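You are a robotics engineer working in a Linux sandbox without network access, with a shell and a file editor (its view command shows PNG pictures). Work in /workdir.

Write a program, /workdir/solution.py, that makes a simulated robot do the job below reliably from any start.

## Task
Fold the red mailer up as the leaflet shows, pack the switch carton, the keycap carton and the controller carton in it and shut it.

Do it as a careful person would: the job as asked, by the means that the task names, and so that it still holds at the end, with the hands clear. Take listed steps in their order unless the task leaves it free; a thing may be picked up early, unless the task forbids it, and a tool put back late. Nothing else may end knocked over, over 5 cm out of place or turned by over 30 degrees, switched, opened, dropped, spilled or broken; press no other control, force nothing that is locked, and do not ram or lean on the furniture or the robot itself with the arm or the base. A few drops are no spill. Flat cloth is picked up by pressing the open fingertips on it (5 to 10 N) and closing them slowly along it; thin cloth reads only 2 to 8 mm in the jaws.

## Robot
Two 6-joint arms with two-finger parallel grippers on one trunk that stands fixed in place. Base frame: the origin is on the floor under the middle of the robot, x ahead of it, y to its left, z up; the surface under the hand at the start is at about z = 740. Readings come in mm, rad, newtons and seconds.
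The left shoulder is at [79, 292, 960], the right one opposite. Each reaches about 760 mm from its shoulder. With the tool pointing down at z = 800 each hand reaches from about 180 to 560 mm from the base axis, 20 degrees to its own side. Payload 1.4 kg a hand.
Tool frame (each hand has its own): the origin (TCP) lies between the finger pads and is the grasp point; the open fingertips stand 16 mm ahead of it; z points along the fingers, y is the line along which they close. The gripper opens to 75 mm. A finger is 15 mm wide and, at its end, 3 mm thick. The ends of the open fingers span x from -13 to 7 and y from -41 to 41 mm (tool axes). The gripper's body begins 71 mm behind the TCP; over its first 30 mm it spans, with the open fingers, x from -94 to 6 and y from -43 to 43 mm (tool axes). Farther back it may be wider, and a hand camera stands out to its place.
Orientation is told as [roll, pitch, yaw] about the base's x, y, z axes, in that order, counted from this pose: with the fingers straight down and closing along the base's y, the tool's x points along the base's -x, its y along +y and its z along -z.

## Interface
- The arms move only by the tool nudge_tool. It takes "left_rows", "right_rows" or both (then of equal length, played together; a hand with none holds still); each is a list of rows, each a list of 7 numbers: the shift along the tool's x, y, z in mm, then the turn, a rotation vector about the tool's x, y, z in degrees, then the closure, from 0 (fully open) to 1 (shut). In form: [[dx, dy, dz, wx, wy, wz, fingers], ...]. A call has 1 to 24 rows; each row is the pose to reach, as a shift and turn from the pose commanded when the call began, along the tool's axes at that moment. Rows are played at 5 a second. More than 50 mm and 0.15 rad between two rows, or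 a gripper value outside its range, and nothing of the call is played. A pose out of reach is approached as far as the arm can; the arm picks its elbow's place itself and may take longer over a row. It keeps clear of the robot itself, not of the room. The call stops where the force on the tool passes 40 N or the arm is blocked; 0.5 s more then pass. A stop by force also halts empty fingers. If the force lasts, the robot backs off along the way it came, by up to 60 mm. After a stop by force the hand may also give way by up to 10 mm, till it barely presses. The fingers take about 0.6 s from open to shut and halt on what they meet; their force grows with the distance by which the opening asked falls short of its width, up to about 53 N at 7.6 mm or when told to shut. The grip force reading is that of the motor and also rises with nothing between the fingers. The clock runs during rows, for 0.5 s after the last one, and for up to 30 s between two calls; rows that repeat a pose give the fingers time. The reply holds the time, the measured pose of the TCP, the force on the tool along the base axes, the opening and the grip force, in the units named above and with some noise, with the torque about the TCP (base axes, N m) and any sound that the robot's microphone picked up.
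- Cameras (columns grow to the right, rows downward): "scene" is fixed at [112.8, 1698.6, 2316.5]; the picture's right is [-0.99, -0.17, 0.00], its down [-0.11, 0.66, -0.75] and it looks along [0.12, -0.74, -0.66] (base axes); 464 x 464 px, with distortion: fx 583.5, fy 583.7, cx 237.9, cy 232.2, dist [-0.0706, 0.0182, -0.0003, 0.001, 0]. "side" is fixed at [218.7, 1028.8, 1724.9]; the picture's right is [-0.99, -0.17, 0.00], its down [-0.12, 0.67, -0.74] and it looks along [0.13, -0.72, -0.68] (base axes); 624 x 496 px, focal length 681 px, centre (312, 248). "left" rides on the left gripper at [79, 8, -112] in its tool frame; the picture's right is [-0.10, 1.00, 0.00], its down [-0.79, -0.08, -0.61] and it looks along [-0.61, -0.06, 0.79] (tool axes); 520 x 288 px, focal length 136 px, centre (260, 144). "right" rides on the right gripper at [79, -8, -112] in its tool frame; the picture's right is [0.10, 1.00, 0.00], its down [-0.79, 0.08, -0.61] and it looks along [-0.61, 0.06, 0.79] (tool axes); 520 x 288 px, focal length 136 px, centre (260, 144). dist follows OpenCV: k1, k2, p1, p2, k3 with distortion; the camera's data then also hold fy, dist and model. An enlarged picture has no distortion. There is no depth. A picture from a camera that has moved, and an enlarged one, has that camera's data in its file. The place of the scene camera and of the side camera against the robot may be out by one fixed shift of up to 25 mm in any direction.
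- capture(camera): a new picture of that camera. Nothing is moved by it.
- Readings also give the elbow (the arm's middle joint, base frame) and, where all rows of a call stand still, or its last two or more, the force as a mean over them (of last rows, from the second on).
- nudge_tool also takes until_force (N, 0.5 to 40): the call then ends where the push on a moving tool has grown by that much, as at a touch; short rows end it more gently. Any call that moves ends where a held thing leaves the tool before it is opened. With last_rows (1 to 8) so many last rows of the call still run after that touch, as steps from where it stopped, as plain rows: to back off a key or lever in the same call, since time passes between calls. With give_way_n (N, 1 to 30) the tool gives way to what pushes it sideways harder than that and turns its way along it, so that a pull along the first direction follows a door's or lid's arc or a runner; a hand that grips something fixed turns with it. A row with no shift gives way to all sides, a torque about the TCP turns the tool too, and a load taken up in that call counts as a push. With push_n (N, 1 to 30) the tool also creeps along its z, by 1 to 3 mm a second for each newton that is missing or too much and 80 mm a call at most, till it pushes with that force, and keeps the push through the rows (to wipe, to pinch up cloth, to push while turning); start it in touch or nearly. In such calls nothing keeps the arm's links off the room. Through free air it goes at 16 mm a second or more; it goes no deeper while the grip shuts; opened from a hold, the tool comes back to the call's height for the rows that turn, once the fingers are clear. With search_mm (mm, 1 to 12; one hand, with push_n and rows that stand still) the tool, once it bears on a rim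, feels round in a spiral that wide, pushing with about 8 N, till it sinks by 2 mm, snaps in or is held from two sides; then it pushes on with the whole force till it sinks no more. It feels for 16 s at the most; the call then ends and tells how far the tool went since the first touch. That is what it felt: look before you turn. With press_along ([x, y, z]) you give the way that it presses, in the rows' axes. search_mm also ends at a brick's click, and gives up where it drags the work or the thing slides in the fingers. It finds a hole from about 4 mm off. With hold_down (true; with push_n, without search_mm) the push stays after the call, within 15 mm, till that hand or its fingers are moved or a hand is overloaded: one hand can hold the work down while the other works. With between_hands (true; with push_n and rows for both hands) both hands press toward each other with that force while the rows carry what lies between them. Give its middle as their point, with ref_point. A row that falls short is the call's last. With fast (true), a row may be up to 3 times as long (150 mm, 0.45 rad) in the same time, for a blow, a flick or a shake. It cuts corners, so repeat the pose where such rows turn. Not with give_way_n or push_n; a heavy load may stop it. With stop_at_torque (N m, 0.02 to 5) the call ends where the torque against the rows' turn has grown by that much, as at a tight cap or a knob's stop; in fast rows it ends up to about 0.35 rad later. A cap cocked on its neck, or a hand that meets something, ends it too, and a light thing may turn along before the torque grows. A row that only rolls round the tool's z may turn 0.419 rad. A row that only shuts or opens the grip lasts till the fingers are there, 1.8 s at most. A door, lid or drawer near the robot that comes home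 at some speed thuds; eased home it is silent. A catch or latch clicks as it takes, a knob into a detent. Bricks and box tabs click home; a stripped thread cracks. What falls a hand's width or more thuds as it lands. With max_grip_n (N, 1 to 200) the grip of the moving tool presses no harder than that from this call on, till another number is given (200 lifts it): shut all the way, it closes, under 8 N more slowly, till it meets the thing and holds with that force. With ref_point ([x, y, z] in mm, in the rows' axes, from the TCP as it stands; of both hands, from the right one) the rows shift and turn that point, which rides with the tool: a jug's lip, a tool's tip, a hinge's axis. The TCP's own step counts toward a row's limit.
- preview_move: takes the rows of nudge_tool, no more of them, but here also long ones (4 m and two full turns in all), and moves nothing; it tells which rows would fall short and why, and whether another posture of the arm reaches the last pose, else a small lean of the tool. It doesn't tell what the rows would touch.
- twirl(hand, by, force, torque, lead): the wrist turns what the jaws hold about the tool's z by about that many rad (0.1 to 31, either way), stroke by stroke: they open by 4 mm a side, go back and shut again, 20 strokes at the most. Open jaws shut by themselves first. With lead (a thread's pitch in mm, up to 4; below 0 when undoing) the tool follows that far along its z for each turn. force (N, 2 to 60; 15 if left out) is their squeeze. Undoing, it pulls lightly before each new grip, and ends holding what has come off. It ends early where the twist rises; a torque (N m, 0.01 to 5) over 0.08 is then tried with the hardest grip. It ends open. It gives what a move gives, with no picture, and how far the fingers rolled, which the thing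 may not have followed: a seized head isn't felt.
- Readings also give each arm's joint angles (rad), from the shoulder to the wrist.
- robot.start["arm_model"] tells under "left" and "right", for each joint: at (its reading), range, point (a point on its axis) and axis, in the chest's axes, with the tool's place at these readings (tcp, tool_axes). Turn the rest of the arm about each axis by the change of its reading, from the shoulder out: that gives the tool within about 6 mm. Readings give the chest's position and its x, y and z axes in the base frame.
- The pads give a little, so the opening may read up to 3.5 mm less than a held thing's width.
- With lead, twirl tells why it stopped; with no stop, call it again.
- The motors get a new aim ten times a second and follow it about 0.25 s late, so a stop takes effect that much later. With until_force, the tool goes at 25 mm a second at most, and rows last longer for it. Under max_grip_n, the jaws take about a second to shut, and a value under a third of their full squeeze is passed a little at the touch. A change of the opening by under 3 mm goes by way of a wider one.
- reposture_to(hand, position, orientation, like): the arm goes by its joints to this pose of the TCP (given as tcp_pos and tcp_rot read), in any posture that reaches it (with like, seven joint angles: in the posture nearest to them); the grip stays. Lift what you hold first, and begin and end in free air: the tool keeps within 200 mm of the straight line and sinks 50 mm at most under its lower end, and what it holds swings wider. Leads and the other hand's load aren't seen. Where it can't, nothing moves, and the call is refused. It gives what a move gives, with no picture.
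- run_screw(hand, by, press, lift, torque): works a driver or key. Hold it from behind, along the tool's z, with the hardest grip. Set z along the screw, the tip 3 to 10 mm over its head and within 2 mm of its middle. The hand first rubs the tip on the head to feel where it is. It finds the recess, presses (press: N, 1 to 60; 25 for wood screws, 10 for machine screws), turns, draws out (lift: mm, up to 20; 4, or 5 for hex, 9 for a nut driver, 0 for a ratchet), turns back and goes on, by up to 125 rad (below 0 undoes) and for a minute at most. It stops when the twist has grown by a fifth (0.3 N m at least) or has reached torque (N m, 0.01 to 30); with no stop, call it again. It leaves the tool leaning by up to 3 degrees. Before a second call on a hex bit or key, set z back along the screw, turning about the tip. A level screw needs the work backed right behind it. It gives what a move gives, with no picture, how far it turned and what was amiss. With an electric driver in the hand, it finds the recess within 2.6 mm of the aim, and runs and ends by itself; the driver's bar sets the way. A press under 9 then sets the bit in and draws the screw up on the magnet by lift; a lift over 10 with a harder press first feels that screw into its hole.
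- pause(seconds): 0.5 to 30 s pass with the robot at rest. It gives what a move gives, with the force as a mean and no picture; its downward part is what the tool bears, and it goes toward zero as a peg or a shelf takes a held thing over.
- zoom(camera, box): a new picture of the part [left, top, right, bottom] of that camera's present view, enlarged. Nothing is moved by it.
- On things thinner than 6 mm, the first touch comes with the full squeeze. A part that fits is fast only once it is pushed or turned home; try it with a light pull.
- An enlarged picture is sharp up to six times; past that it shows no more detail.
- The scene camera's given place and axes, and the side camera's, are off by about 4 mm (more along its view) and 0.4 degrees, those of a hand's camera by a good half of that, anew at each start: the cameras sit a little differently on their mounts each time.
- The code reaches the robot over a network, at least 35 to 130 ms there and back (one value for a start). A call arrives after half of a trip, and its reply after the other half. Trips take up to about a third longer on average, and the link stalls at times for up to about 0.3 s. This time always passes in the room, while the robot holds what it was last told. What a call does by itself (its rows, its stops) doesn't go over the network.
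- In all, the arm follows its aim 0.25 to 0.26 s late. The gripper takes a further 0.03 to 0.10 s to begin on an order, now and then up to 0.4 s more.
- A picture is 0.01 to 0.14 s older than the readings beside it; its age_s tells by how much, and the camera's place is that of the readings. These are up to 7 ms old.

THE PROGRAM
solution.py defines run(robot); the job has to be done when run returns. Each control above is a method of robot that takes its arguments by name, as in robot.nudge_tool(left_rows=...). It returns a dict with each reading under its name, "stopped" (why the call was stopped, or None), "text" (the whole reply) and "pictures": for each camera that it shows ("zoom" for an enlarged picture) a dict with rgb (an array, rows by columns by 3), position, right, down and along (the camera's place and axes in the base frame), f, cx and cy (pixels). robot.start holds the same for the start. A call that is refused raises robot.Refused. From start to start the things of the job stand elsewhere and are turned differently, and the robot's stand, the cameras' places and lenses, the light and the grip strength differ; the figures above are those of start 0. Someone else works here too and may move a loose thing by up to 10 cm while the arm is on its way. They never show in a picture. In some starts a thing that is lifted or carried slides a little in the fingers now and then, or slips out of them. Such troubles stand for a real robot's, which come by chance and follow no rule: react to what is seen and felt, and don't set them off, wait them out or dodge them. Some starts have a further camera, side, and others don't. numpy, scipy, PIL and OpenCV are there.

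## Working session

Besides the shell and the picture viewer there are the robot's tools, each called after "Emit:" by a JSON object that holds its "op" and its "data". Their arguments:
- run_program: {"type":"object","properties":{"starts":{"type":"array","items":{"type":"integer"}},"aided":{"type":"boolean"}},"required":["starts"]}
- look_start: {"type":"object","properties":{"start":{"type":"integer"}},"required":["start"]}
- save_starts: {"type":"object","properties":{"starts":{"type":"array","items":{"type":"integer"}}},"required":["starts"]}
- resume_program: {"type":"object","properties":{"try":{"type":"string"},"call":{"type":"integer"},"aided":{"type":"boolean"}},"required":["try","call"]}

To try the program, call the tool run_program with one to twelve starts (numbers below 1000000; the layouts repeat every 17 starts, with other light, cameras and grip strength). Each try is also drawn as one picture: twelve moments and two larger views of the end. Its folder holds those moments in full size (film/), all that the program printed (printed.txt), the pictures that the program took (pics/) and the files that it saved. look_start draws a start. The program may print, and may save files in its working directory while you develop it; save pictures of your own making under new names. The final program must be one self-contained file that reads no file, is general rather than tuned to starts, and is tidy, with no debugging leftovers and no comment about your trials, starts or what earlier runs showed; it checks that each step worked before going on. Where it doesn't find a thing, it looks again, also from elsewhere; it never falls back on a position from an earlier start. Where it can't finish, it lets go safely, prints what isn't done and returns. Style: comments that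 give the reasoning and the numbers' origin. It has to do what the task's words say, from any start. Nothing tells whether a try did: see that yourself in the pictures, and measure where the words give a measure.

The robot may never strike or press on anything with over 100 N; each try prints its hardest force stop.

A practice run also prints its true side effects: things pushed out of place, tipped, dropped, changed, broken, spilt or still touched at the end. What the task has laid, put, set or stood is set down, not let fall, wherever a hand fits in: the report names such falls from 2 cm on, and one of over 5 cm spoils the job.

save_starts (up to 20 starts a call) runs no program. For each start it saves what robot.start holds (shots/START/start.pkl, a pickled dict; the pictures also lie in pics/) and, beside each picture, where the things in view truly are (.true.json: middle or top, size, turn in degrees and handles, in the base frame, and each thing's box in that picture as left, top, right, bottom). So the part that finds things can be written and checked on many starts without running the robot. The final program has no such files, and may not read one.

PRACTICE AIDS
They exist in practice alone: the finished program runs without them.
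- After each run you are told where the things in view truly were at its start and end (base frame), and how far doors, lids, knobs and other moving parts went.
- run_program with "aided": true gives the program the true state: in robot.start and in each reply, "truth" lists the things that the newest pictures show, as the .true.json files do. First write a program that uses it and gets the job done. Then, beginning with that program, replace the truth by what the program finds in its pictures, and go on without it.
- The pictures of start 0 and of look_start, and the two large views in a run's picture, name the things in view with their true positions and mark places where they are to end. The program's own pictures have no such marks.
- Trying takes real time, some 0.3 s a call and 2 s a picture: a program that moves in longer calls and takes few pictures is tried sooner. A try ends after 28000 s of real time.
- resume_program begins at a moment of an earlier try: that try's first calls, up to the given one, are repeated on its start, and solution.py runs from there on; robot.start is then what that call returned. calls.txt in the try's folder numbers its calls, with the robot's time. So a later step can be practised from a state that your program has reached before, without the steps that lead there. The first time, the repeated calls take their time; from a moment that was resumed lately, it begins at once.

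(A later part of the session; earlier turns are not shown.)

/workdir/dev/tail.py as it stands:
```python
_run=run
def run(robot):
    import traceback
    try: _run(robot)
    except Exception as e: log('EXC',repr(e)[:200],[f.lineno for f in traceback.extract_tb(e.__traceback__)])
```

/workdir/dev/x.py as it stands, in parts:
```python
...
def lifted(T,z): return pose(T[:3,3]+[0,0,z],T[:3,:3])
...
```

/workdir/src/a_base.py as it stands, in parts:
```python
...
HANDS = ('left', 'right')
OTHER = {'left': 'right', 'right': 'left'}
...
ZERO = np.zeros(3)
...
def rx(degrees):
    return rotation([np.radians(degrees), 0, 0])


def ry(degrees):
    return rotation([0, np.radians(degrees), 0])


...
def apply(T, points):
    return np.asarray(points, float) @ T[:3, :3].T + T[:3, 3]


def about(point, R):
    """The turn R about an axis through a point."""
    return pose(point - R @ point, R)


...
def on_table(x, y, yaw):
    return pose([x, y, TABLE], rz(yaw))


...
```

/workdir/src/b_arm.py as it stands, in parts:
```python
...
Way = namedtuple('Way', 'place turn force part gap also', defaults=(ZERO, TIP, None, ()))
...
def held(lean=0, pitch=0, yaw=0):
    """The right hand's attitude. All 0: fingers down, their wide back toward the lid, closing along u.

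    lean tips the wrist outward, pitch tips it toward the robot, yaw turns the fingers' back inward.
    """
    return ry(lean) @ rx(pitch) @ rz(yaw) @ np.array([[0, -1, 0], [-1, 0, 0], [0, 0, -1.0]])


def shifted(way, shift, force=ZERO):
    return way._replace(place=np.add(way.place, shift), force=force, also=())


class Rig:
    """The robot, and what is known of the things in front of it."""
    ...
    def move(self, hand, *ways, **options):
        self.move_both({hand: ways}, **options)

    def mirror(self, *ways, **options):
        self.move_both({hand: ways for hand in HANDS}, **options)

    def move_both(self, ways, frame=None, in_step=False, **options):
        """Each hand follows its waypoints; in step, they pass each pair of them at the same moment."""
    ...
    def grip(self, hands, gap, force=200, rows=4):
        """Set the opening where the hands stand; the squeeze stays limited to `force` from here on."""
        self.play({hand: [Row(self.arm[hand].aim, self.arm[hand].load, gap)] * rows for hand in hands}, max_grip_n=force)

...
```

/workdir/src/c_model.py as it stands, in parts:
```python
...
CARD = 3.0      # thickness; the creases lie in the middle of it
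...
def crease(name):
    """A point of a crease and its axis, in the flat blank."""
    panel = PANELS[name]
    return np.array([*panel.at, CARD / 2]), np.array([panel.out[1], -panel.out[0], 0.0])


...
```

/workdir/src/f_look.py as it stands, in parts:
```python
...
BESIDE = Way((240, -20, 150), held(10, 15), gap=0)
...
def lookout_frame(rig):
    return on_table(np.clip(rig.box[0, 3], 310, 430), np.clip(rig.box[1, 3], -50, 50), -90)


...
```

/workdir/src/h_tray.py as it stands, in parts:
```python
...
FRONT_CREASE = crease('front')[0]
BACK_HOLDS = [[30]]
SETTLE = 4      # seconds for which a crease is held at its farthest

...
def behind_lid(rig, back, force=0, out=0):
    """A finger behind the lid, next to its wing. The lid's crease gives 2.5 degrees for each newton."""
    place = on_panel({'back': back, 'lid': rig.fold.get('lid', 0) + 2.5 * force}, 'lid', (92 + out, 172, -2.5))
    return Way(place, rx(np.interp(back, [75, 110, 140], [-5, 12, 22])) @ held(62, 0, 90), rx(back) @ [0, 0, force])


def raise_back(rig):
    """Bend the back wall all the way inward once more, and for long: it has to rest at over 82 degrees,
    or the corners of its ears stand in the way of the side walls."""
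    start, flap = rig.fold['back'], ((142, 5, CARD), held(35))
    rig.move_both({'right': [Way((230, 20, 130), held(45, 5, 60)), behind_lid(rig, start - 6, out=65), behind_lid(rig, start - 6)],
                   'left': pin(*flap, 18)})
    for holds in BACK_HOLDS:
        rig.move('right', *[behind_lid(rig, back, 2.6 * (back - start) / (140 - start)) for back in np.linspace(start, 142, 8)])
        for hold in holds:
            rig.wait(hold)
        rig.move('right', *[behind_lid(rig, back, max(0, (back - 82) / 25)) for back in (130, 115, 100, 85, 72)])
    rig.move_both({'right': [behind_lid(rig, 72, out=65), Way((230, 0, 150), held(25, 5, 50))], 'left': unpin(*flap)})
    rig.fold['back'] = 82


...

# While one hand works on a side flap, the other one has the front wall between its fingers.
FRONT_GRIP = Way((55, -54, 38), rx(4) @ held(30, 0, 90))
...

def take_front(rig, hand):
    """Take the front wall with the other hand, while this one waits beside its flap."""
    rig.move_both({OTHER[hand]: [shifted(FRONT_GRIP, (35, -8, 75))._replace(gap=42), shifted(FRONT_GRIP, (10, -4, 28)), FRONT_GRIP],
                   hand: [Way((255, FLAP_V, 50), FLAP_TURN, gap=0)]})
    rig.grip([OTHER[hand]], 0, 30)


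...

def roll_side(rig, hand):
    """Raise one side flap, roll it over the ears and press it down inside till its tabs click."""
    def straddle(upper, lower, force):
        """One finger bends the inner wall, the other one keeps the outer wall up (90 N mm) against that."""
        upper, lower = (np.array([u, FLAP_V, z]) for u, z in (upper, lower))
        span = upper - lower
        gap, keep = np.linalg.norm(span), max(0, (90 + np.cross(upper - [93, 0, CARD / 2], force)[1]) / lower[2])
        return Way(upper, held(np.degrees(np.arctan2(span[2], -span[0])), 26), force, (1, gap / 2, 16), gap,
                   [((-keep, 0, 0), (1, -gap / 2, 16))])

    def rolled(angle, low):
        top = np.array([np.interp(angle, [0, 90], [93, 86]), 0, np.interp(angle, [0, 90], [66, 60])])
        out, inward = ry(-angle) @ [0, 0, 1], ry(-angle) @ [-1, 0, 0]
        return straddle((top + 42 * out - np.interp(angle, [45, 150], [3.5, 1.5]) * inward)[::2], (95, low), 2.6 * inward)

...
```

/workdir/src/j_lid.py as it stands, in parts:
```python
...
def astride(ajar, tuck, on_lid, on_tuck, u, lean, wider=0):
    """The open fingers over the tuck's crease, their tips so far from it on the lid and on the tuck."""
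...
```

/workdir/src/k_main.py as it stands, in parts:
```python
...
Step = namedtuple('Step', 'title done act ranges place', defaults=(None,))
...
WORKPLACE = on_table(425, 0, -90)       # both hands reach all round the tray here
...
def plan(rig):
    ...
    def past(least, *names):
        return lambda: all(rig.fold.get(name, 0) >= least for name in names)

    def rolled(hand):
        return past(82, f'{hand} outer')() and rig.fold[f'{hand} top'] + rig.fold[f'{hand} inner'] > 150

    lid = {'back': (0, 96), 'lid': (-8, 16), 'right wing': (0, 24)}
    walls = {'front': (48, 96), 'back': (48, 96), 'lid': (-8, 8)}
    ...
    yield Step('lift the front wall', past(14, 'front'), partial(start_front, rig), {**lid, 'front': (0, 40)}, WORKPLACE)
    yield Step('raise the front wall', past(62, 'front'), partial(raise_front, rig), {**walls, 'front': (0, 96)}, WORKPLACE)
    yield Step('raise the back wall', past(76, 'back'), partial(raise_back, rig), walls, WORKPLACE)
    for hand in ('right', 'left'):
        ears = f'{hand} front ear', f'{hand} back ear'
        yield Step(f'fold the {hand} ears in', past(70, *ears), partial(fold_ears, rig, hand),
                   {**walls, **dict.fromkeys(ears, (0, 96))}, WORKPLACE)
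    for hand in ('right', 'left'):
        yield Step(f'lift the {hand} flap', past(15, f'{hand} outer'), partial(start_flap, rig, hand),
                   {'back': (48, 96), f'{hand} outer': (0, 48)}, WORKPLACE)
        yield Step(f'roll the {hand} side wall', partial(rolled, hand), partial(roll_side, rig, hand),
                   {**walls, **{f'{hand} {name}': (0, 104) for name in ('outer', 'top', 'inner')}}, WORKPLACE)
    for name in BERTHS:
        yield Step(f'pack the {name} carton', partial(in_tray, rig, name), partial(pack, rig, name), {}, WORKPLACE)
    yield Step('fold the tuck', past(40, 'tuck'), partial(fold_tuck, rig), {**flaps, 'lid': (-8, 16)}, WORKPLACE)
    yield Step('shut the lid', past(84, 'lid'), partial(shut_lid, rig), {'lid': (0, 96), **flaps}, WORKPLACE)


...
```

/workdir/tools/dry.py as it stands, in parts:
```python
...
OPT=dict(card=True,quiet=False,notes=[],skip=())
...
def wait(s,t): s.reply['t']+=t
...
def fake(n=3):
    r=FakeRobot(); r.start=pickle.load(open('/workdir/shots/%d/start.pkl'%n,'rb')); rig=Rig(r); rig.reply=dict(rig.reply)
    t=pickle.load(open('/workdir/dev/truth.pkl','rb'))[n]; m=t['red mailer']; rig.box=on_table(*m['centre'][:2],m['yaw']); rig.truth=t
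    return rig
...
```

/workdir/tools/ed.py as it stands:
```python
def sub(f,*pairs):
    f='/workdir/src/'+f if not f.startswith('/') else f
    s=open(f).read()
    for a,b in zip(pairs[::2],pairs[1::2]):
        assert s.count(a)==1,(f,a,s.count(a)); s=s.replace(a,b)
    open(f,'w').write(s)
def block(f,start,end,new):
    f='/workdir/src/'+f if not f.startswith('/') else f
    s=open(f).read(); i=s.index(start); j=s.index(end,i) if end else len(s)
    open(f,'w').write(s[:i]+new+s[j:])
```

```bash
cd /workdir; cat src/e_cal.py; for f in mk.sh lg.sh full.py trace.py hooks.py x3.py ed.py off.py mv.py; do echo "--- $f"; cat tools/$f; done; nproc; free -g
```

```text
# ------------------------------------------------------------------------------------- calibration
# The readings are off by some millimetres and degrees, and folding needs about a millimetre. The
# flat blank is a large target of known shape: seen from several postures it gives each arm's errors.

# (u, x, z) of the fingertips and (lean, pitch, yaw): postures like those of the work itself.
CALIBRATION_VIEWS = (((150, 300, 110), (10, 0, 20)), ((140, 270, 80), (30, 0, 90)), ((150, 390, 70), (35, 17, 90)),
                     ((190, 440, 110), (60, 0, 80)), ((170, 410, 60), (52, 26, 0)), ((170, 380, 70), (40, 0, -55)),
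                     ((150, 470, 80), (8, 28, -10)), ((240, 380, 150), (10, 15, 0)))
ANYWHERE = on_table(360, 0, 0), {}, 200, 180      # a search for the flat blank over all that the hands reach
FINGER_CORNERS = np.array([[7.3, -38.6, 13], [7.3, 38.6, 13]])      # the open fingers' topmost points in a picture


def centre_camera(rig, hand):
    """Correct the camera's place on the hand by where it sees the open fingertips."""
    arm, shot = rig.arm[hand], rig.shot(hand, [205, 105, 315, 165])
    red = cv2.GaussianBlur(shot.rgb[..., 0], (0, 0), 1)     # table and card are both bright in red

    def expected(shift):
        return shot.pixel(apply(inv(arm.camera), FINGER_CORNERS + shift))

    seen = []
    for x, y in expected(ZERO).astype(int):
        left, top = max(0, x - 45), max(0, y - 45)
        window = red[top:y + 60, left:x + 45]
        dark = window < (np.median(window[:12]) + np.percentile(window[-30:], 15)) / 2
        count, labels, sizes, _ = cv2.connectedComponentsWithStats(dark.astype('u1'))
        if count < 2:
            return False
        rows, columns = np.nonzero(labels == 1 + sizes[1:, cv2.CC_STAT_AREA].argmax())
        seen.append([left + columns[rows <= rows.min() + 3].mean(), top + rows.min() - 0.5])
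    fit = least_squares(lambda shift: (expected(shift) - seen).ravel(), ZERO)
    if np.abs(fit.x).max() > 8 or np.abs(fit.fun).max() > 4:
        return False
    arm.camera = pose(-fit.x) @ arm.camera
    return True


# The arm's readings and weight torques, the camera's pose against the blank, and what turns an error
# of that pose into multiples of its spread.
View = namedtuple('View', 'hand q torque camera weight')


def view_blank(rig, hand):
    """See the flat blank where it was last seen or else anywhere before the robot. None if it fails."""
    arm, shot = rig.arm[hand], rig.shot(hand)
    read = shot.camera
    for search in ((rig.box, {}, 30, 8), ANYWHERE):
        shot.camera = read
        guess = search_box([shot], *search)
        fit = fit_edges([shot], guess, {}, {}, (0.01, 1e-5), (30, 0.1), (24, 16, 12, 8, 5, 3, 2, 2, 2))
        shot.camera = fit.cameras[0]
        if fit.points > 60 and fit.scatter < 0.3 and mismatch([shot], fit.box, {}) < 0.04:
            rig.box = guess
            # On top of the fit's own spread, an arm repeats itself to 0.5 mm and 0.002 rad.
            covariance = fit.covariance[3:, 3:] + np.diag(np.repeat([0.5, 0.002], 3) ** 2)
            return View(hand, arm.q, arm.weight_torque(arm.q), inv(fit.box) @ shot.camera,
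                        np.linalg.inv(np.linalg.cholesky(covariance)))
    return None


def solve_errors(rig, views):
    """Fit both arms' errors and the blank's pose to the views; tell how far each view is off."""
    count = len(ERROR_MEAN)

    def unpack(x):
        errors = {hand: ERROR_MEAN + ERROR_SPREAD * x[i * count:(i + 1) * count] for i, hand in enumerate(HANDS)}
        return errors, rig.box @ pose([*x[-3:-1], 0], rz(x[-1]))

    def misses(x):
        errors, box = unpack(x)
        cameras = [rig.arm[v.hand].pose_with(errors[v.hand], v.q, v.torque) @ rig.arm[v.hand].camera for v in views]
        return np.concatenate([x[:-3]] + [view.weight @ difference(inv(box @ view.camera) @ camera, np.eye(4))
                                          for view, camera in zip(views, cameras)])

    fit = least_squares(misses, np.zeros(2 * count + 3), method='lm', ftol=1e-3)
    return (*unpack(fit.x), np.linalg.norm(fit.fun[2 * count:].reshape(-1, 6), axis=1))


def calibrate(rig):
    """Find the flat blank and, from it, the errors of both arms."""
    views, centred = [], set()
    rig.box = search_box([rig.shot(hand) for hand in HANDS], *ANYWHERE)
    rig.mirror(Way((200, 300, 190), held(), gap=FULL_GAP), frame=AHEAD)
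    for place, attitude in CALIBRATION_VIEWS:
        way = Way(place, held(*attitude))
        rig.move_both({hand: [way._replace(gap=0 if hand in centred else FULL_GAP), way] for hand in HANDS}, AHEAD)
        centred |= {hand for hand in HANDS if hand not in centred and centre_camera(rig, hand)}
        views += filter(None, [view_blank(rig, hand) for hand in HANDS])
    # Views that disagree with the rest are dropped one by one.
    while len(centred) == 2 and all(sum(view.hand == hand for view in views) >= 6 for hand in HANDS):
        errors, box, off = solve_errors(rig, views)
        if off.max() < 5:
            rig.box = box
            for hand, arm in rig.arm.items():
                arm.errors = errors[hand]
                arm.aim = arm.true_pose(arm.q_aim)
            return
        views.pop(off.argmax())
    raise Trouble('the flat mailer was not seen well enough')


--- mk.sh
#!/bin/bash
# mk.sh [experiment.py [run:state ...]] ; no argument: the final program
cd /workdir
if [ -z "$1" ]; then cat src/*.py > solution.py; else
cat src/*.py tools/hooks.py tools/trace.py tools/$1 tools/tail.py > solution.py; shift
if [ -n "$1" ]; then s=""; for a in "$@"; do s="$s $(base64 -w0 runs/${a%%:*}/st_${a##*:}.pkl)"; done; echo "STATE='$s'" >> solution.py; fi; fi
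python3 -m py_compile solution.py
--- lg.sh
#!/bin/bash
# lg.sh run [from-step]
for d in /workdir/runs/$1*; do echo "#### $(basename $d)"; awk -v s="${2:-0}" 's==0||f{print} $0~"= st "s" "{f=1}' $d/log.txt | grep -v "^park\|^drag  c\|real time" | sed 's/ the commanded pose is now the measured one//; s/None \[//' | awk '/^   = st/{printf " [st%s]",$3; next} /^look/{sub(/^look +/,""); printf " > %s",$0; next} {printf "\n%s",$0}' | cut -c1-${W:-230}; echo; done
--- full.py

--- trace.py
def true_box():
    m=DEV['truth'].get('red mailer'); return None if m is None else on_table(*m['centre'][:2],m['yaw'])
def box_err(rig):
    B=true_box(); return '' if B is None else 'err %.0f %.0f %.1f'%(*(rig.box-B)[:2,3],wrapped(yaw_of(rig.box)-yaw_of(B)))
_solve=solve_errors
def solve_errors(rig,views):
    o=_solve(rig,views)
    if o[2].max()>4: log('  solve',len(views),o[2])
    return o
_centre=centre_camera
def centre_camera(rig,hand):
    o=_centre(rig,hand)
    if not o: log('  centre failed',hand)
    return o
_blank=view_blank
def view_blank(rig,hand):
    o=_blank(rig,hand)
    if o is None: log('  no blank',hand,DEV['calls'])
    return o
_fit=fit_mailer
def fit_mailer(*a):
    o=_fit(*a); DEV.setdefault('wrong',[]).append(round(float(o[0]),3)); return o
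def looked(rig,r,ranges):
    T=true_fold(); w=DEV.pop('wrong',None); fresh={LONG.get(k,k) for k in DEV['fresh']}
    s=' '.join('%s=%.0f%s'%(short(k),rig.fold.get(k,0),'/%.0f%s'%(T[k],'' if k in fresh else '?') if k in T else '') for k in PANELS if k in ranges and (abs(rig.fold.get(k,0))>3 or abs(T.get(k,0))>3) or abs(rig.fold.get(k,0)-T.get(k,rig.fold.get(k,0)))>7)
    return '%s @%.0f %.0f %.0f %s | %s'%(w,*rig.box[:2,3],yaw_of(rig.box),box_err(rig),s)
def carton_err(rig,name):
    e=DEV['truth'].get(name+' carton')
    if e is None or name not in rig.cartons: return ''
    c=rig.cartons[name]; return '%s %.0f %.0f (%.0f %.0f %.0f)'%(name[0],*c[:2,3],*(c[:2,3]-e['centre'][:2]),(yaw_of(c)+90-e['yaw']+90)%180-90)
def packed_at(rig,name):
    e=DEV['truth'].get(name+' carton'); B=true_box()
    return '' if e is None else '%s uvz %s yaw %.0f tilt %s'%(name,apply(inv(B),e['centre']).round(),wrapped(2*(e['yaw']-yaw_of(B)-90))/2,e.get('tilt'))
traced('calibrate',lambda rig,r:box_err(rig))
traced('look',looked)
traced('survey',lambda rig,r,names:' '.join(carton_err(rig,n) for n in names))
traced('pick',lambda rig,r,name,*a:'p%d w%.1f %s'%(r.pitch,rig.width(r.hand),carton_err(rig,name)))
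for _n in('park','drag','lift_back','start_front','raise_front','raise_back','fold_ears','start_flap','fold_tuck','shut_lid','withdraw','put_back','pack'): traced(_n)
traced('roll_side',lambda rig,r,h:'click' if rig.clicked else '')
_in_tray=in_tray
def in_tray(rig,name):
    o=_in_tray(rig,name)
    if o or name not in rig.cartons: log('  in_tray',o,packed_at(rig,name))
    return o
_carry=carry_out
def carry_out(rig,step,*a):
    c=DEV['calls']; _carry(rig,step,*a)
    if not a:
        DEV['step']=DEV.get('step',0)+1
        if DEV['calls']>c: save(rig,str(DEV['step']))
        if DEV['step']==DEV.get('until'): raise SystemError('until')
def go_on(rig,first):
    DEV['step']=first; _list=list(plan(rig))
    for step in _list[first:]: carry_out(rig,step)
--- hooks.py


# ======================================================================== development hooks
import base64, pickle, traceback, time, functools
DEV = dict(calls=0, truth={}, fresh=[], record=True, depth=0)
def log(*a):
    with open('log.txt','a') as f: print(*[np.round(x,1).tolist() if isinstance(x,np.ndarray) else (round(float(x),2) if isinstance(x,float) else x) for x in a],file=f)
def rec(**k):
    with open('rec.pkl','ab') as f: pickle.dump(k,f)
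LONG={'front wall':'front','back wall':'back','tuck flap':'tuck'}
for _w in HANDS:
    for _a,_b in(('outer wall','outer'),('wall top','top'),('inner wall','inner'),('front ear','front ear'),('back ear','back ear'),('lid wing','wing')): LONG[_w+' '+_a]=_w+' '+_b
def short(n): return n if ' ' not in n else ''.join(w[0] for w in n.split())
def true_fold(): return {LONG.get(k,k):e['now'] for k,e in DEV['truth'].items() if 'now' in e}
def angles(fresh=True):
    m=DEV['truth'].get('red mailer')
    if m is None: return ''
    return ' '.join('%s=%.0f'%(short(LONG.get(k,k)),e['now']) for k,e in sorted(DEV['truth'].items()) if 'now' in e and abs(e['now'])>.5 and (k in DEV['fresh'] or not fresh))+' | %d %d y%d t%s'%(*m['centre'][:2],m['yaw'],m.get('tilt'))
_read=Rig.read
def read(s,r):
    for e in r.get('truth',[]): DEV['truth'][e['name'].replace('red mailer ','')]=e
    if 'truth' in r: DEV['fresh']=[e['name'].replace('red mailer ','') for e in r['truth']]
    return _read(s,r)
Rig.read=read
_call=Rig.call
def call(s,control,**k):
    DEV['calls']+=1; r=_call(s,control,**k)
    if control not in('capture','zoom'):
        DEV['moved']=DEV['calls']
        extra=[l for l in r['text'].split('\n') if l and not l.startswith(('left_','right_','chest','t:','stops so far')) and 'joints allow' not in l]
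        if r['stopped'] or extra: log('  !! call',DEV['calls'],r['stopped'],extra)
        if control=='nudge_tool': rec(kind='move',call=DEV['calls'],r={k:v for k,v in r.items() if k not in('pictures','text')},true={h:a.true_pose() for h,a in s.arm.items()},box=s.box)
    else: DEV['pic']=r['pictures'][k['camera'] if control=='capture' else 'zoom']
    return r
Rig.call=call
_shot=Rig.shot
def shot(s,hand,box=None):
    o=_shot(s,hand,box)
    if DEV['record']: rec(kind='shot',call=DEV['calls'],hand=hand,pic=dict(DEV['pic']),camera=o.camera,q=s.arm[hand].q,box=s.box,fold=dict(s.fold),truth=dict(DEV['truth']),fresh=DEV['fresh'],tag=DEV.get('tag'),cartons=dict(s.cartons))
    return o
Rig.shot=shot
def save(rig,name):
    st={k:v for k,v in rig.__dict__.items() if k not in('robot','reply','shots')}
    st['arm']={h:{k:(v.__dict__ if k=='chain' else v) for k,v in a.__dict__.items()} for h,a in rig.arm.items()}
    pickle.dump((st,{k:DEV[k] for k in('calls','truth','fixed','step') if k in DEV}),open('st_%s.pkl'%name,'wb')); log('   = st',name,'call',DEV.get('moved'))
def restore(robot):
    L=[pickle.loads(base64.b64decode(s)) for s in STATE.split()]
    st,d=min(L,key=lambda s:sum(np.abs(s[0]['arm'][h]['q']-np.array(robot.start[h+'_joint angles'])[JOINTS]).sum() for h in HANDS)) if len(L)>1 else L[0]; DEV.update(d)
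    for h,d in st['arm'].items():
        a=Arm.__new__(Arm); a.__dict__.update(d); a.chain=Chain.__new__(Chain); a.chain.__dict__.update(d['chain']); st['arm'][h]=a
    rig=Rig.__new__(Rig); rig.__dict__.update(st); rig.robot=robot; rig.shots=[]; DEV['calls']-=DEV.get('back',2); rig.__dict__.setdefault('carrying',None); rig.read(robot.start); return rig
_init=Rig.__init__
def init(s,robot):
    DEV['fixed']={c:{**p,'rgb':np.zeros(p['rgb'].shape[:2]+(0,))} for c,p in robot.start['pictures'].items() if c not in HANDS}; _init(s,robot)
Rig.__init__=init
def peek(rig,p=(0,0,40),half=170):
    cam='side' if 'side' in DEV['fixed'] else 'scene'; pic=DEV['fixed'][cam]; X=apply(inv(camera_pose(pic))@rig.box,p)
    x,y=X[:2]/X[2]*pic['f']+[pic['cx'],pic['cy']]; w=half/X[2]*pic['f']; H,W=pic['rgb'].shape[:2]
    rig.call('zoom',camera=cam,box=[float(b) for b in(max(0,x-w),max(0,y-w),min(W,x+w),min(H,y+w))])
def loc(rig,h): return apply(inv(rig.box),rig.arm[h].tip())*[SIDE[h],1,1]
def st(rig,h,*a): log('   ',*a,h[0],loc(rig,h),'off',rig.box[:3,:3].T@rig.off_aim(h)*[SIDE[h],1,1],'w',rig.width(h),angles())
def overlay(shot,box,fold):
    im=np.ascontiguousarray(shot.rgb[...,::-1].astype('u1')); im=cv2.resize(im,None,fx=2,fy=2,interpolation=cv2.INTER_CUBIC)
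    for T,p in zip(seen_faces(inv(shot.camera)@box,fold),PANELS.values()):
        X=apply(T,p.outline)
        if X[:,2].min()>10: cv2.polylines(im,[np.round((shot.pixel(X)*2+.5)*16).astype('i4')],True,(0,255,0),1,cv2.LINE_AA,4)
    return im
def traced(name,after=None):
    f=globals()[name]
    @functools.wraps(f)
    def g(rig,*a,**k):
        t=rig.reply['t']; c=DEV['calls']; old=DEV.get('tag'); DEV['tag']=name; txt=' '.join(str(x) for x in a if isinstance(x,(str,int,float)))
        try: r=f(rig,*a,**k)
        except Trouble as e: log('XX',name,txt,'call',DEV['calls'],repr(e)[:150]); raise
        finally: DEV['tag']=old
        extra=after(rig,r,*a) if after else ''
        log('%s %s c%d t%.0f'%(name,txt,DEV['calls'],rig.reply['t']),extra or ''); return r
    globals()[name]=g
--- x3.py
_run0=run
def run(robot):
    global BACK_HOLDS
    m=[e for e in robot.start['truth'] if e['name']=='red mailer'][0]['centre']
    L={3:(313,25),8:(336,47),12:(363,6),5:(402,-94)}
    n=min(L,key=lambda k:np.hypot(L[k][0]-m[0],L[k][1]-m[1]))
    BACK_HOLDS={3:[[30]],8:[[30,30]],12:[[4],[4],[4]],5:[[15],[15]]}[n]; log('variant',BACK_HOLDS)
    _run0(robot)
--- ed.py
def sub(f,*pairs):
    f='/workdir/src/'+f if not f.startswith('/') else f
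    s=open(f).read()
    for a,b in zip(pairs[::2],pairs[1::2]):
        assert s.count(a)==1,(f,a,s.count(a)); s=s.replace(a,b)
    open(f,'w').write(s)
def block(f,start,end,new):
    f='/workdir/src/'+f if not f.startswith('/') else f
    s=open(f).read(); i=s.index(start); j=s.index(end,i) if end else len(s)
    open(f,'w').write(s[:i]+new+s[j:])
--- off.py
import sys,glob,os,pickle
sys.path.insert(0,'/workdir/dev')
from mont import mont
def use(*fs):
    g=sys._getframe(1).f_globals
    for f in sorted(glob.glob('/workdir/src/*.py'))+['/workdir/tools/'+f for f in fs]: exec(compile(open(f).read(),f,'exec'),g)
def rundir(n=None):
    return sorted(glob.glob('/workdir/runs/*'))[-1] if n is None else glob.glob('/workdir/runs/%03d_*'%n)[0]
def recs(n=None,kind=None):
    out=[]
    with open(rundir(n)+'/rec.pkl','rb') as f:
        while True:
            try: out.append(pickle.load(f))
            except EOFError: return [r for r in out if kind in(None,r['kind'])]
def load(d,kind=None):
    out=[]
    with open((glob.glob('/workdir/runs/'+d+'*') or [d])[0]+'/rec.pkl' if not os.path.exists('/workdir/runs/'+d) else '/workdir/runs/'+d+'/rec.pkl','rb') as f:
        while True:
            try: out.append(pickle.load(f))
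            except EOFError: return [r for r in out if kind in(None,r['kind'])]
--- mv.py
from off import *
use('hooks.py')
d,a,b=sys.argv[1],int(sys.argv[2]),int(sys.argv[3]); keep=sys.argv[4].split(',') if len(sys.argv)>4 else None
for r in load(d,'move'):
    if a<=r['call']<=b:
        tr=r['r'].get('truth',[]); T={short(LONG.get(e['name'].replace('red mailer ',''),e['name'].replace('red mailer ',''))):round(e['now']) for e in tr if 'now' in e and abs(e['now'])>1}
        m=[e for e in tr if e['name']=='red mailer']
        print(r['call'],'%.0f'%r['r']['t'],*[tuple(apply(inv(r['box'])@r['true'][h],TIP).round().astype(int).tolist()) for h in HANDS],'w%.0f/%.0f'%(r['r']['left_gripper_width'],r['r']['right_gripper_width']),'F%.0f/%.0f'%(r['r']['left_force'][2],r['r']['right_force'][2]),
          ' '.join('%s=%d'%kv for kv in sorted(T.items()) if keep is None or kv[0] in keep),'|',*(('%.0f %.0f %.0f y%.0f t%s'%(*m[0]['centre'],m[0]['yaw'],m[0].get('tilt')),) if m else ()))
2
               total        used        free      shared  buff/cache   available
Mem:               3           0           3           0           0           3
Swap:              0           0           0
```

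```bash
cd /workdir; W=200 tools/lg.sh 078_start3 9; cat tools/tail.py; cat tools/t12.py; ls runs | tail -5; du -sh runs
```

```text
#### 078_start3

start_flap right c192 t410  > c195 t414 [0.01] @432 6 -91 err 5 -1 -0.4 | back=71/71? ro=27/25 [st10]
  !! call 209 'heard: click']
roll_side right c211 t459 click > c218 t469 [0.016] @431 7 -91 err 6 -1 0.1 | front=90/90? back=83/83? lid=3/3? ro=89/90 rt=71/79 ri=99/101 [st11]
start_flap left c225 t489  > c228 t493 [0.02] @427 4 -91 err 6 -2 -0.1 | back=82/83? lo=29/24 rt=70/78 [st12]
  !! call 236 stopped in row 5 (left hand): the held thing left the tool; ['stopped in row 5 (left hand): the held thing left the tool; the commanded pose is now the measured one']
XX roll_side left call 236 Trouble('stopped in row 5 (left hand): the held thing left the tool;')
withdraw  c243 t538  > c250 t547 [0.034] @426 7 -91 err 6 1 0.2 | front=90/90? back=88/90? lo=78/50 lt=40/55 li=17/29 rt=69/78
  !! call 261 stopped in row 3 (left hand): the force on the tool passed its limit at 40 N (the readings are from after the stop); ['stopped in row 3 (left hand): the force on the tool passed its limi
XX roll_side left call 261 Trouble('stopped in row 3 (left hand): the force on the tool passed its limit at 40 N (the readings are from after the stop); the commanded pose is no
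withdraw  c268 t599  > c275 t608 [0.032] @426 5 -91 err 7 -0 0.0 | front=90/90? back=88/88? lo=89/90 lt=76/80 li=15/99 lbe=81/89? rt=68/78
  !! call 277 'heard: click']
roll_side left c291 t655  > c298 t665 [0.035] @422 4 -91 err 7 -1 0.2 | front=90/90? back=89/91? lid=1/3? lo=90/90 lt=75/87 li=97/92 rt=67/78 [st13]
pick switch c303 t678 p25 w37.4 s 480 374 (12 -0 0)
pack switch c309 t689  > c316 t694 [0.082, 0.079] @422 4 -91 err 6 -0 -0.2 | front=111/90? lt=62/87 rt=55/78
  in_tray True switch uvz [-40.  -6.  12.] yaw 0 tilt 0 [st14]
pick controller c321 t710 p25 w31.1 c 374 -376 (7 2 0)
pack controller c327 t722  > c334 t727 [0.088, 0.093] @424 9 -92 err 7 -2 -0.0 | lt=59/87 lbe=82/89 rt=59/78 rfe=101/90 rbe=82/90?
  in_tray True controller uvz [-1. -2. 11.] yaw 3 tilt 0 [st15]
pick keycap c339 t744 p25 w38.8 k 482 -374 (6 0 -1)
pack keycap c345 t756 
XX look  call 352 Trouble('the mailer does not look as expected')
withdraw  c358 t778 


_run=run
def run(robot):
    t0=time.time()
    try: _run(robot)
    except Exception as e: log('EXC',repr(e)[:200],[(f.name,f.lineno) for f in traceback.extract_tb(e.__traceback__)])
    log('real time',time.time()-t0,'cpu',time.process_time())
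from dry import *
import sys
n=int(sys.argv[1]) if len(sys.argv)>1 else 3
rig=fake(n); OPT['cartons']=False
Rig.width=lambda s,h:s.arm[h].gap if s.arm[h].gap else 30
def lk():
    rig.mirror(BESIDE,frame=lookout_frame(rig))
    if "front" in rig.fold: rig.mirror(FARTHER_BACK,BESIDE,shifted(BESIDE,(-20,-30,60)),BESIDE,frame=lookout_frame(rig))
rig.box=on_table(390,-100,30); rig.mirror(BESIDE,frame=lookout_frame(rig))
for B in (on_table(390,-100,30),on_table(365,-48,-29),on_table(351,-39,-43),on_table(309,-25,-76),on_table(363,6,-132),on_table(280,-50,-65),on_table(262,40,-91),on_table(336,47,-117)):
    print(B[:2,3],yaw_of(B)); rig.box=B; drag(rig,on_table(300,-20,-90)); lk()
rig.box=on_table(330,-20,-90); lk()
def do(f,*a):
    t=rig.reply['t']; print('==',f.__name__,*a); f(rig,*a); lk(); print('   t',round(rig.reply['t']-t))
do(lift_back); rig.fold['back']=38; do(lift_back)
do(drag,on_table(425,0,-90)); do(start_front); do(raise_front); do(raise_back); do(fold_ears,'right'); do(fold_ears,'left')
do(start_flap,'right'); do(roll_side,'right'); do(start_flap,'left'); do(roll_side,'left')
rig.fold.update(front=90,back=83)
def pick(rig,name,p):
    h=hand_for(rig.cartons[name]); rig.swing(h,grip_on(25,0,60,75),rig.cartons[name]); rig.move(h,grip_on(25,0,0,40),grip_on(25,0,LOW),frame=rig.cartons[name]); rig.carrying=Taken(h,name,rig.cartons[name],25); return rig.carrying
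import dry; dry.pick=pick
rig.cartons={'switch':on_table(480,375,-90),'keycap':on_table(480,-375,-90),'controller':on_table(370,-375,-90)}
for k in BERTHS: do(pack,k)
do(fold_tuck); do(shut_lid)
077_start7
078_start12
078_start3
078_start5
078_start8
1.1G	runs
```

```bash
cd /workdir; for s in 3 8 12 5; do W=190 tools/lg.sh 078_start$s 5 | sed -n '1,8p' | sed 's/@[0-9]* [-0-9]* [-0-9]* err [-0-9. ]*|//'; grep "= st \(9\|10\) " runs/078_start$s/log.txt | tr '\n' ' '; echo; done
```

```text
#### 078_start3
 > c114 t200 [0.005]  
raise_front  c119 t221  > c126 t230 [0.007]  front=80/81? back=68/69? [st6]
raise_back  c131 t274  > c138 t282 [0.012]  front=80/81? back=82/83? lid=4/3? [st7]
fold_ears right c148 t312  > c155 t322 [0.011]  front=76/77? back=73/73? lid=4/3? rfe=35/87 rbe=83/84
fold_ears right c161 t341  > c168 t351 [0.011]  front=76/77? back=73/73? lid=4/3? rfe=85/89 rbe=83/84 [st8]
fold_ears left c178 t382  > c185 t391 [0.013]  front=76/77? back=71/71? lfe=89/86 lbe=80/82? [st9]
start_flap right c192 t410  > c195 t414 [0.01]  back=71/71? ro=27/25 [st10]
   = st 9 call 185    = st 10 call 193 
#### 078_start8
 > c120 t192 [0.015]  
raise_front  c125 t212  > c132 t221 [0.013]  front=80/81? back=68/69? [st6]
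raise_back  c138 t295  > c145 t303 [0.007]  front=80/81? back=82/83? [st7]
fold_ears right c155 t332  > c162 t341 [0.018]  front=75/75? back=72/72? rfe=33/87 rbe=81/83
fold_ears right c168 t360  > c175 t369 [0.016]  front=74/75? back=72/72? rfe=88/89 rbe=80/83? [st8]
fold_ears left c185 t398  > c192 t407 [0.019]  front=76/77? back=72/72? lfe=31/86 lbe=81/84?
fold_ears left c198 t426  > c205 t435 [0.02]  front=76/76? back=72/72? lfe=89/90 lbe=82/84? [st9]
   = st 9 call 205    = st 10 call 213 
#### 078_start12
 > c122 t210 [0.007]  
raise_front  c127 t230  > c134 t240 [0.006]  front=79/81? back=69/70? [st6]
raise_back  c145 t276  > c152 t284 [0.014]  front=79/81? back=80/81? [st7]
fold_ears right c162 t315  > c169 t325 [0.014]  front=74/75? back=71/70? rfe=33/86 rbe=79/82
fold_ears right c175 t344  > c182 t354 [0.011]  front=74/75? back=71/70? rfe=88/90 rbe=78/82 [st8]
fold_ears left c192 t384  > c199 t394 [0.015]  front=76/76? back=71/71? lfe=86/84 lbe=82/83? [st9]
start_flap right c206 t413  > c209 t417 [0.016]  back=71/71? ro=29/28 [st10]
   = st 9 call 199    = st 10 call 207 
#### 078_start5
 > c121 t207 [0.002]  
raise_front  c126 t228  > c133 t238 [0.003]  front=79/80? back=69/69? [st6]
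raise_back  c141 t286  > c148 t295 [0.008]  front=80/80? back=81/82? [st7]
fold_ears right c158 t325  > c165 t335 [0.007]  front=75/75? back=71/71? rfe=34/88 rbe=82/82
fold_ears right c171 t354  > c178 t364 [0.007]  front=74/75? back=71/71? rfe=90/93 rbe=82/82 [st8]
fold_ears left c188 t395  > c195 t405 [0.008]  front=76/76? back=71/70? lfe=89/86 lbe=82/82? [st9]
start_flap right c202 t424  > c205 t428 [0.003]  back=70/71? ro=27/26 [st10]
   = st 9 call 195    = st 10 call 203 
```

```bash
cd /workdir; cp -r src dev/src_078; cat > /tmp/e1.py <<'EOF'
import sys; sys.path.insert(0,'/workdir/tools')
from ed import *
sub('h_tray.py',"BACK_HOLDS = [[30]]\n","",
'''    for holds in BACK_HOLDS:
        rig.move('right', *[behind_lid(rig, back, 2.6 * (back - start) / (140 - start)) for back in np.linspace(start, 142, 8)])
        for hold in holds:
            rig.wait(hold)
        rig.move('right', *[behind_lid(rig, back, max(0, (back - 82) / 25)) for back in (130, 115, 100, 85, 72)])
''','''    rig.move('right', *[behind_lid(rig, back, 2.6 * (back - start) / (140 - start)) for back in np.linspace(start, 142, 8)])
    rig.wait(SETTLE)
    rig.move('right', *[behind_lid(rig, back, max(0, (back - 82) / 25)) for back in (130, 115, 100, 85, 72)])
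''',
'''    """Bend the back wall all the way inward once more, and for long: it has to rest at over 82 degrees,
    or the corners of its ears stand in the way of the side walls."""''','''    """Bend the back wall all the way inward once more: it was drawn outward while the front wall was lifted."""''')
block('h_tray.py','# While one hand works on a side flap','def roll_side','''def side_stands(rig, hand):
    return rig.fold.get(f'{hand} outer', 0) > 82


def on_side(rig, hand, above=0, press=0, gap=None, tipped=0):
    """The fingers astride a side of the tray, be it two ears or a finished wall, with their tips on the card.
    The pitch keeps their back off the lid. `tipped` turns the tray about that side's crease."""
    tip = about(np.array([93.0, 0, 0]), ry(tipped))
    place = 89.8 if side_stands(rig, hand) else 94, 5, CARD + above
    return Way(apply(tip, place), tip[:3, :3] @ held(0, 33), (0, 0, -press), (6, 0, 16), gap)


def hold_side(rig, hand):
    """Take the tray by one side, so that the other hand can work on the opposite one.

    The side walls close only over walls that stand at 84 degrees or more; else the ears' corners are
    in the way. So each wall is nudged up to the 81 degrees at which it can rest. Then both ears
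    are pinched 6 mm too high and pressed down, which draws both walls 5 degrees farther.
    """
    def before_front(angle, force=0):
        out, inward = rx(-angle) @ [0, -1, 0], rx(-angle) @ [0, 0, 1]
        return Way(FRONT_CREASE + [50, 0, 0] + 44 * out - CARD / 2 * inward, held(35, 20, 90), force * inward, (1, -2.2, 16))

    on, other = partial(on_side, rig, hand), OTHER[hand]
    rig.move(hand, shifted(on(85, gap=30), (25, -30, 0)), *[on(above) for above in (65, 13, 7, 3.5)], on(0, 2), on(0, 18))
    if not side_stands(rig, hand):
        aside = Way((240, 20, 110), held(50, 5, 80))
        rig.move(other, shifted(before_front(55), (110, -25, 60)), shifted(before_front(55), (20, -10, 10)),
                 *[before_front(*step) for step in ((58, 0), (75, 0.5), (85, 1.2), (90, 1.5), (90, 1.5), (84, 0.6), (76, 0), (62, 0))],
                 shifted(before_front(55), (110, -25, 60)), aside)
        rig.move(other, behind_lid(rig, 60, out=65),
                 *[behind_lid(rig, *step) for step in ((60, 0), (75, 0.4), (85, 0.9), (93, 1.2), (93, 1.2), (86, 0.5), (80, 0), (72, 0))],
                 behind_lid(rig, 72, out=65), aside)
        rig.move(hand, on(0, 2), on(6), on(6))
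        rig.grip([hand], 0, 10)
        rig.move(hand, on(0, 2), on(0, 18))
    rig.grip([hand], 0, 40)


FLAP_V, FLAP_TURN = -8, held(55, 26)


def under_flap(angle, force=2):
    """A finger on the outer wall's part of a side flap."""
    out, inward = ry(-angle) @ [1, 0, 0], ry(-angle) @ [0, 0, 1]
    return Way([93, FLAP_V, CARD / 2] + 44 * out - 3.5 * inward, FLAP_TURN, force * (inward - 0.35 * out))


def raise_flap(rig, hand):
    """Stand a side flap up. To get a finger under it, the other hand tips the tray by 8 degrees."""
    def at(u, z, force=ZERO):
        return Way((u, FLAP_V, z), FLAP_TURN, force)

    other = OTHER[hand]
    rig.move_both({hand: [at(255, 80), at(245, 15), at(245, 15)], other: [on_side(rig, other, 0, 6, tipped=8)]})
    rig.move(hand, at(195, 9))
    # Leaning 2 degrees the other way, that hand then keeps the whole base down.
    rig.move_both({hand: [at(190, 20)], other: [on_side(rig, other, 0, 10), on_side(rig, other, 0, 18, tipped=-2)]})
    rig.move(hand, at(180, 30, (-0.7, 0, 0.5)), at(155, 36, (-1, 0, 0.3)), *map(under_flap, (50, 65, 80, 88)))


''')
block('h_tray.py',"    take_front(rig, hand)\n    # Every jolt",None,'''    other = OTHER[hand]
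    hold_side(rig, other)
    raise_flap(rig, hand)
    rig.move(hand, straddle((96, 102), (130, 50), (-1, 0, 0)), straddle((80, 101), (113, 48), (-1.5, 0, -0.5)),
             *[rolled(*step) for step in ((45, 42), (70, 42), (90, 42), (110, 40), (130, 32))])
    # The fingers end astride the double wall and squeeze it. Leaning inward, they shear the inner wall down.
    astride, rig.clicked = Way((89.6, FLAP_V + 6, 14), held(0, 26)), False
    rig.move(hand, rolled(150, 25), *[shifted(astride, (-10, 0, 0), (-1, 0, -1))._replace(gap=32)] * 2)
    rig.move(hand, shifted(astride, (-6, 0, 0))._replace(gap=0), *[astride] * 3, max_grip_n=40)
    rig.grip([hand], 0, 4)
    for lean, down in ((0, 10), (-4, 20), (-8, 24), (-12, 24), (-16, 24)):
        if not rig.clicked:
            rig.move(hand, Way(astride.place, held(lean, 26), (0, 0, -down)), max_grip_n=20)
    rig.move(hand, astride, astride._replace(gap=26), shifted(astride, (0, -28, 66)), Way((130, -50, 110), held(10, 20)))
    rig.move(other, on_side(rig, other, 0, 2), on_side(rig, other, 2, gap=26), on_side(rig, other, 65),
             shifted(on_side(rig, other, 85), (25, -30, 0)), max_grip_n=200)
    rig.fold.update({f'{hand} {name}': angle for name, angle in
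                     (('outer', 90), ('top', 81), ('inner', 99), ('front ear', 90), ('back ear', 90))}, front=86, back=86)


''')
sub('k_main.py','''        yield Step(f'lift the {hand} flap', past(15, f'{hand} outer'), partial(start_flap, rig, hand),
                   {'back': (48, 96), f'{hand} outer': (0, 48)}, WORKPLACE)
''','','partial(rolled, hand)','partial(side_stands, rig, hand)','''    def rolled(hand):
        return past(82, f'{hand} outer')() and rig.fold[f'{hand} top'] + rig.fold[f'{hand} inner'] > 150

''','')
sub('/workdir/tools/trace.py',"'start_flap',","")
EOF
python3 /tmp/e1.py; cat tools/dry.py; cat > tools/t13.py <<'EOF'
from dry import *
rig=fake(3); OPT['cartons']=False
Rig.width=lambda s,h:s.arm[h].gap if s.arm[h].gap else 30
rig.box=on_table(425,0,-90); rig.fold={'front':77,'back':71,'right wing':5,**{f'{h} {e} ear':84 for h in HANDS for e in('front','back')}}
def lk(): rig.mirror(BESIDE,frame=lookout_frame(rig))
def do(f,*a):
    t=rig.reply['t']; print('==',f.__name__,*a); f(rig,*a); lk(); print('   t',round(rig.reply['t']-t))
lk(); do(roll_side,'right'); do(roll_side,'left')
EOF
cd tools; python3 t13.py
```

```text
"""Perfect tracking with clearance notes. import and call fake(start)."""
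from off import *
use('hooks.py')
os.makedirs('/tmp/dry',exist_ok=True); os.chdir('/tmp/dry')
def hand_points(open_=0.):
    s=np.array([0,6,12,17,24,32,40,48,54,60,64,68,70]); back=np.interp(s,[0,17,32,48,60,68],[-4,-18,-30,-46,-67,-92]); th=np.interp(s,[0,13,29,49,70],[2.2,4.8,8.3,17.5,26])
    F=[];T=[]
    for si,b,t in zip(s,back,th):
        for x in np.linspace(b,6,6):
            for y in(open_/2,open_/2+t):
                for sg in(-1,1): (T if si<15 else F).append([x,sg*y,16-si])
    rails=[[x,y,z] for x in np.linspace(-94,6,7) for y in np.linspace(-43,43,7) for z in(-71,-94)]
    return [('tip',np.array(T),0),('fin',np.array(F),0),('rail',np.array(rails),0),('motor',np.array([[-44,0,z] for z in(-100,-120,-140,-160)]),30),
      ('cam',np.array([[x,0,-122] for x in(20,45,70)]),7),('cam',np.array([[88,0,-122]]),19)]
def arm_points(a,T,open_=0.):
    q,e=a.chain.inverse(T,a.q_aim); F,J,P=a.chain.forward(q); ax=J[3:,4]
    out=[(n,apply(T,p),r) for n,p,r in hand_points(open_)]
    out+=[('m5',np.array([P[4]+ax*k for k in(40,20,0,-22)]),32),('wrist',np.array([P[3],(P[3]+P[4])/2]),38),('fore',np.linspace(P[3],P[2],8),32)]
    return out,q
def poly_dist(Y,pl):
    a=pl; b=np.roll(pl,-1,0); t=b-a; D=Y[:,None,:2]-a; s=np.clip((D*t).sum(2)/((t*t).sum(1)+1e-9),0,1)
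    d=np.linalg.norm(D-s[...,None]*t,axis=2).min(1)
    cr=((a[:,1]>Y[:,1:2])!=(b[:,1]>Y[:,1:2]))&(D[...,0]<t[:,0]*D[...,1]/(t[:,1]+1e-12))
    return np.hypot(np.where(cr.sum(1)%2,0,d),Y[:,2]-1.5)-1.5
PL={n:p.outline[:,:2] for n,p in PANELS.items()}
LINK=('m5','wrist','fore')
OPT=dict(card=True,quiet=False,notes=[],skip=())
def play(s,paths,**kw):
    n=max(len(p) for p in paths.values()); worst={}; PP={k:inv(s.box@P) for k,P in panel_poses(s.fold).items()}
    def note(k,d,lim,i):
        if d<lim and d<worst.get(k,(1e9,))[0] and not any(x in k for x in OPT['skip']): worst[k]=(d,i)
    A={h:arm_points(s.arm[h],s.arm[h].aim,s.arm[h].gap)[0] for h in HANDS}
    C={h:arm_points(s.arm[h],s.arm[h].command)[0] for h in HANDS}
    for i in range(n):
        for h,p in paths.items():
            a=s.arm[h]; row=p[min(i,len(p)-1)]; a.gap=row.gap
            try: a.plan(row.pose,row.load)
            except Trouble: print('   UNREACHABLE',h,i,apply(row.pose,TIP).round()); raise
            a.q=a.q_aim; C[h],qc=arm_points(a,a.command)
            note(h[0]+'.STRAIN',-np.degrees(np.abs(qc-a.q).max()),-11.5,i)
            m=np.degrees(np.minimum(qc-a.chain.low,a.chain.high-qc)); note('%s.j%d'%(h[0],m.argmin()+1),m.min(),6,i)
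            A[h]=arm_points(a,row.pose,a.gap)[0]
            for part,X,r in A[h]:
                if part!='tip' and OPT['card']:
                    for k,I in PP.items(): note('%s.%s-%s'%(h[0],part,short(k)),poly_dist(apply(I,X),PL[k]).min()-r,3 if part=='fin' else 8,i)
                for k,T in (s.cartons.items() if OPT.get('cartons',True) else ()):
                    D=np.maximum(np.abs(apply(inv(T),X)-[0,0,9])-[40,20,10],0); note('%s.%s-%s'%(h[0],part,k),np.linalg.norm(D,axis=1).min()-r,8,i)
                note('%s.%s-table'%(h[0],part),X[:,2].min()-r-TABLE,-.7 if part=='tip' else 4,i)
                D=np.maximum(np.abs(X[:,[0,2]]-[0,823])-[160,27],0); note('%s.%s-shelf'%(h[0],part),np.linalg.norm(D,axis=1).min()-r,10,i)
            for part,X,r in C[h]:
                D=np.maximum(np.abs(X[:,[0,2]]-[0,800])-[160,50],0); note('CMD %s.%s-shelf'%(h[0],part),np.linalg.norm(D,axis=1).min()-r,15,i)
                D=np.c_[X[:,0]-60,np.abs(X[:,1])-300,np.maximum(X[:,2]-1000,0)]; note('CMD %s.%s-shoulder'%(h[0],part),np.linalg.norm(D,axis=1).min()-r,75,i)
        for (p,X,r),(_,X2,_) in zip(A['left'],C['left']):
            for (q,Y,t),(_,Y2,_) in zip(A['right'],C['right']):
                note('hands',np.linalg.norm(X[:,None]-Y,axis=2).min()-r-t,12,i)
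                if (p in LINK and q in LINK+('motor','rail')) or (q in LINK and p in('motor','rail')):
                    note('LINKS '+p+'/'+q,np.linalg.norm(X2[:,None]-Y2,axis=2).min()-r-t,(10 if 'rail' in(p,q) else 25),i)
    s.reply['t']+=n*.2+.6*np.ceil(n/24)
    if worst:
        f=sys._getframe(1)
        while os.path.basename(f.f_code.co_filename) in('b_arm.py','dry.py'): f=f.f_back
        msg='   %s:%d [%d rows] '%(f.f_code.co_name,f.f_lineno,n)+', '.join('%s %.0f@%d'%(k,*v) for k,v in worst.items()); OPT['notes'].append(msg)
        if not OPT['quiet']: print(msg)
Rig.play=play
def wait(s,t): s.reply['t']+=t
Rig.wait=wait
class FakeRobot:
    class Refused(Exception): pass
def fake(n=3):
    r=FakeRobot(); r.start=pickle.load(open('/workdir/shots/%d/start.pkl'%n,'rb')); rig=Rig(r); rig.reply=dict(rig.reply)
    t=pickle.load(open('/workdir/dev/truth.pkl','rb'))[n]; m=t['red mailer']; rig.box=on_table(*m['centre'][:2],m['yaw']); rig.truth=t
    return rig
def state(path,n=3):
    global STATE
    STATE=base64.b64encode(open('/workdir/runs/'+path,'rb').read()); r=FakeRobot(); r.start=pickle.load(open('/workdir/shots/%d/start.pkl'%n,'rb')); r.start={'text':''}; rig=restore(r); rig.reply={'t':0}; return rig
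== roll_side right
   hold_side:179 [34 rows] r.fin-front -1@19
   hold_side:182 [20 rows] r.fin-rw -1@13
   hold_side:186 [4 rows] l.fin-lfe -1@0, l.fin-lbe -1@0
   hold_side:187 [5 rows] l.fin-lfe -1@0, l.fin-lbe -1@0
   hold_side:188 [4 rows] l.fin-lfe -1@0, l.fin-lbe -1@0
   raise_flap:206 [17 rows] l.fin-lfe -1@0, l.fin-lbe -1@0
   raise_flap:209 [4 rows] l.fin-lfe -1@1, l.fin-lbe -1@1
   roll_side:231 [20 rows] r.fin-rfe -0@19
   roll_side:235 [4 rows] r.fin-rfe -1@1
   roll_side:236 [6 rows] r.fin-rfe -1@1
   roll_side:237 [4 rows] r.fin-rfe -1@0
   roll_side:240 [2 rows] r.fin-rfe -1@0
   roll_side:240 [3 rows] r.fin-rfe -1@0
   roll_side:240 [2 rows] r.fin-rfe -1@1
   roll_side:240 [1 rows] r.fin-rfe -1@0, hands 0@0
   roll_side:240 [1 rows] r.fin-rfe -1@0, hands -12@0, LINKS m5/m5 13@0
   roll_side:241 [15 rows] r.fin-rfe -1@7, hands -5@0, LINKS m5/m5 19@0
   roll_side:242 [11 rows] l.fin-lfe -1@3, l.fin-lbe -1@3
   t 53
== roll_side left
   hold_side:188 [4 rows] r.fin-ro 1@0, r.fin-rt -1@0, r.fin-ri 1@0, r.fin-rfe -1@0, r.fin-rbe -1@0
   raise_flap:206 [11 rows] r.fin-ro -1@2, r.fin-rt -1@0, r.fin-ri -1@1, r.fin-rfe -1@0, r.fin-rbe -1@0
   raise_flap:209 [4 rows] r.fin-ro -1@0, r.fin-rt -1@2, r.fin-ri -1@0, r.fin-rfe -1@1, r.fin-rbe -1@1
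   roll_side:231 [20 rows] l.fin-lfe 0@19
   roll_side:235 [4 rows] l.fin-lfe -1@1, l.fin-lbe -1@2
   roll_side:236 [6 rows] l.fin-lfe -1@2, l.fin-lbe -1@1
   roll_side:237 [4 rows] l.fin-lfe -1@0, l.fin-lbe -1@0
   roll_side:240 [2 rows] l.fin-lfe -1@0, l.fin-lbe -1@0
   roll_side:240 [3 rows] l.fin-lfe -1@1, l.fin-lbe -1@0
   roll_side:240 [2 rows] l.fin-lfe -1@0, l.fin-lbe 0@0
   roll_side:240 [1 rows] l.fin-lfe -1@0, hands -1@0, LINKS m5/m5 24@0
   roll_side:240 [1 rows] l.fin-lfe -1@0, hands -14@0, LINKS m5/m5 12@0
   roll_side:241 [15 rows] l.fin-lfe -1@5, hands -7@0, LINKS m5/m5 19@0, l.fin-lbe -1@6
   roll_side:242 [11 rows] r.fin-ro -0@4, r.fin-rt -1@1, r.fin-ri -1@4, r.fin-rfe -1@3, r.fin-rbe -1@3
   t 34
```

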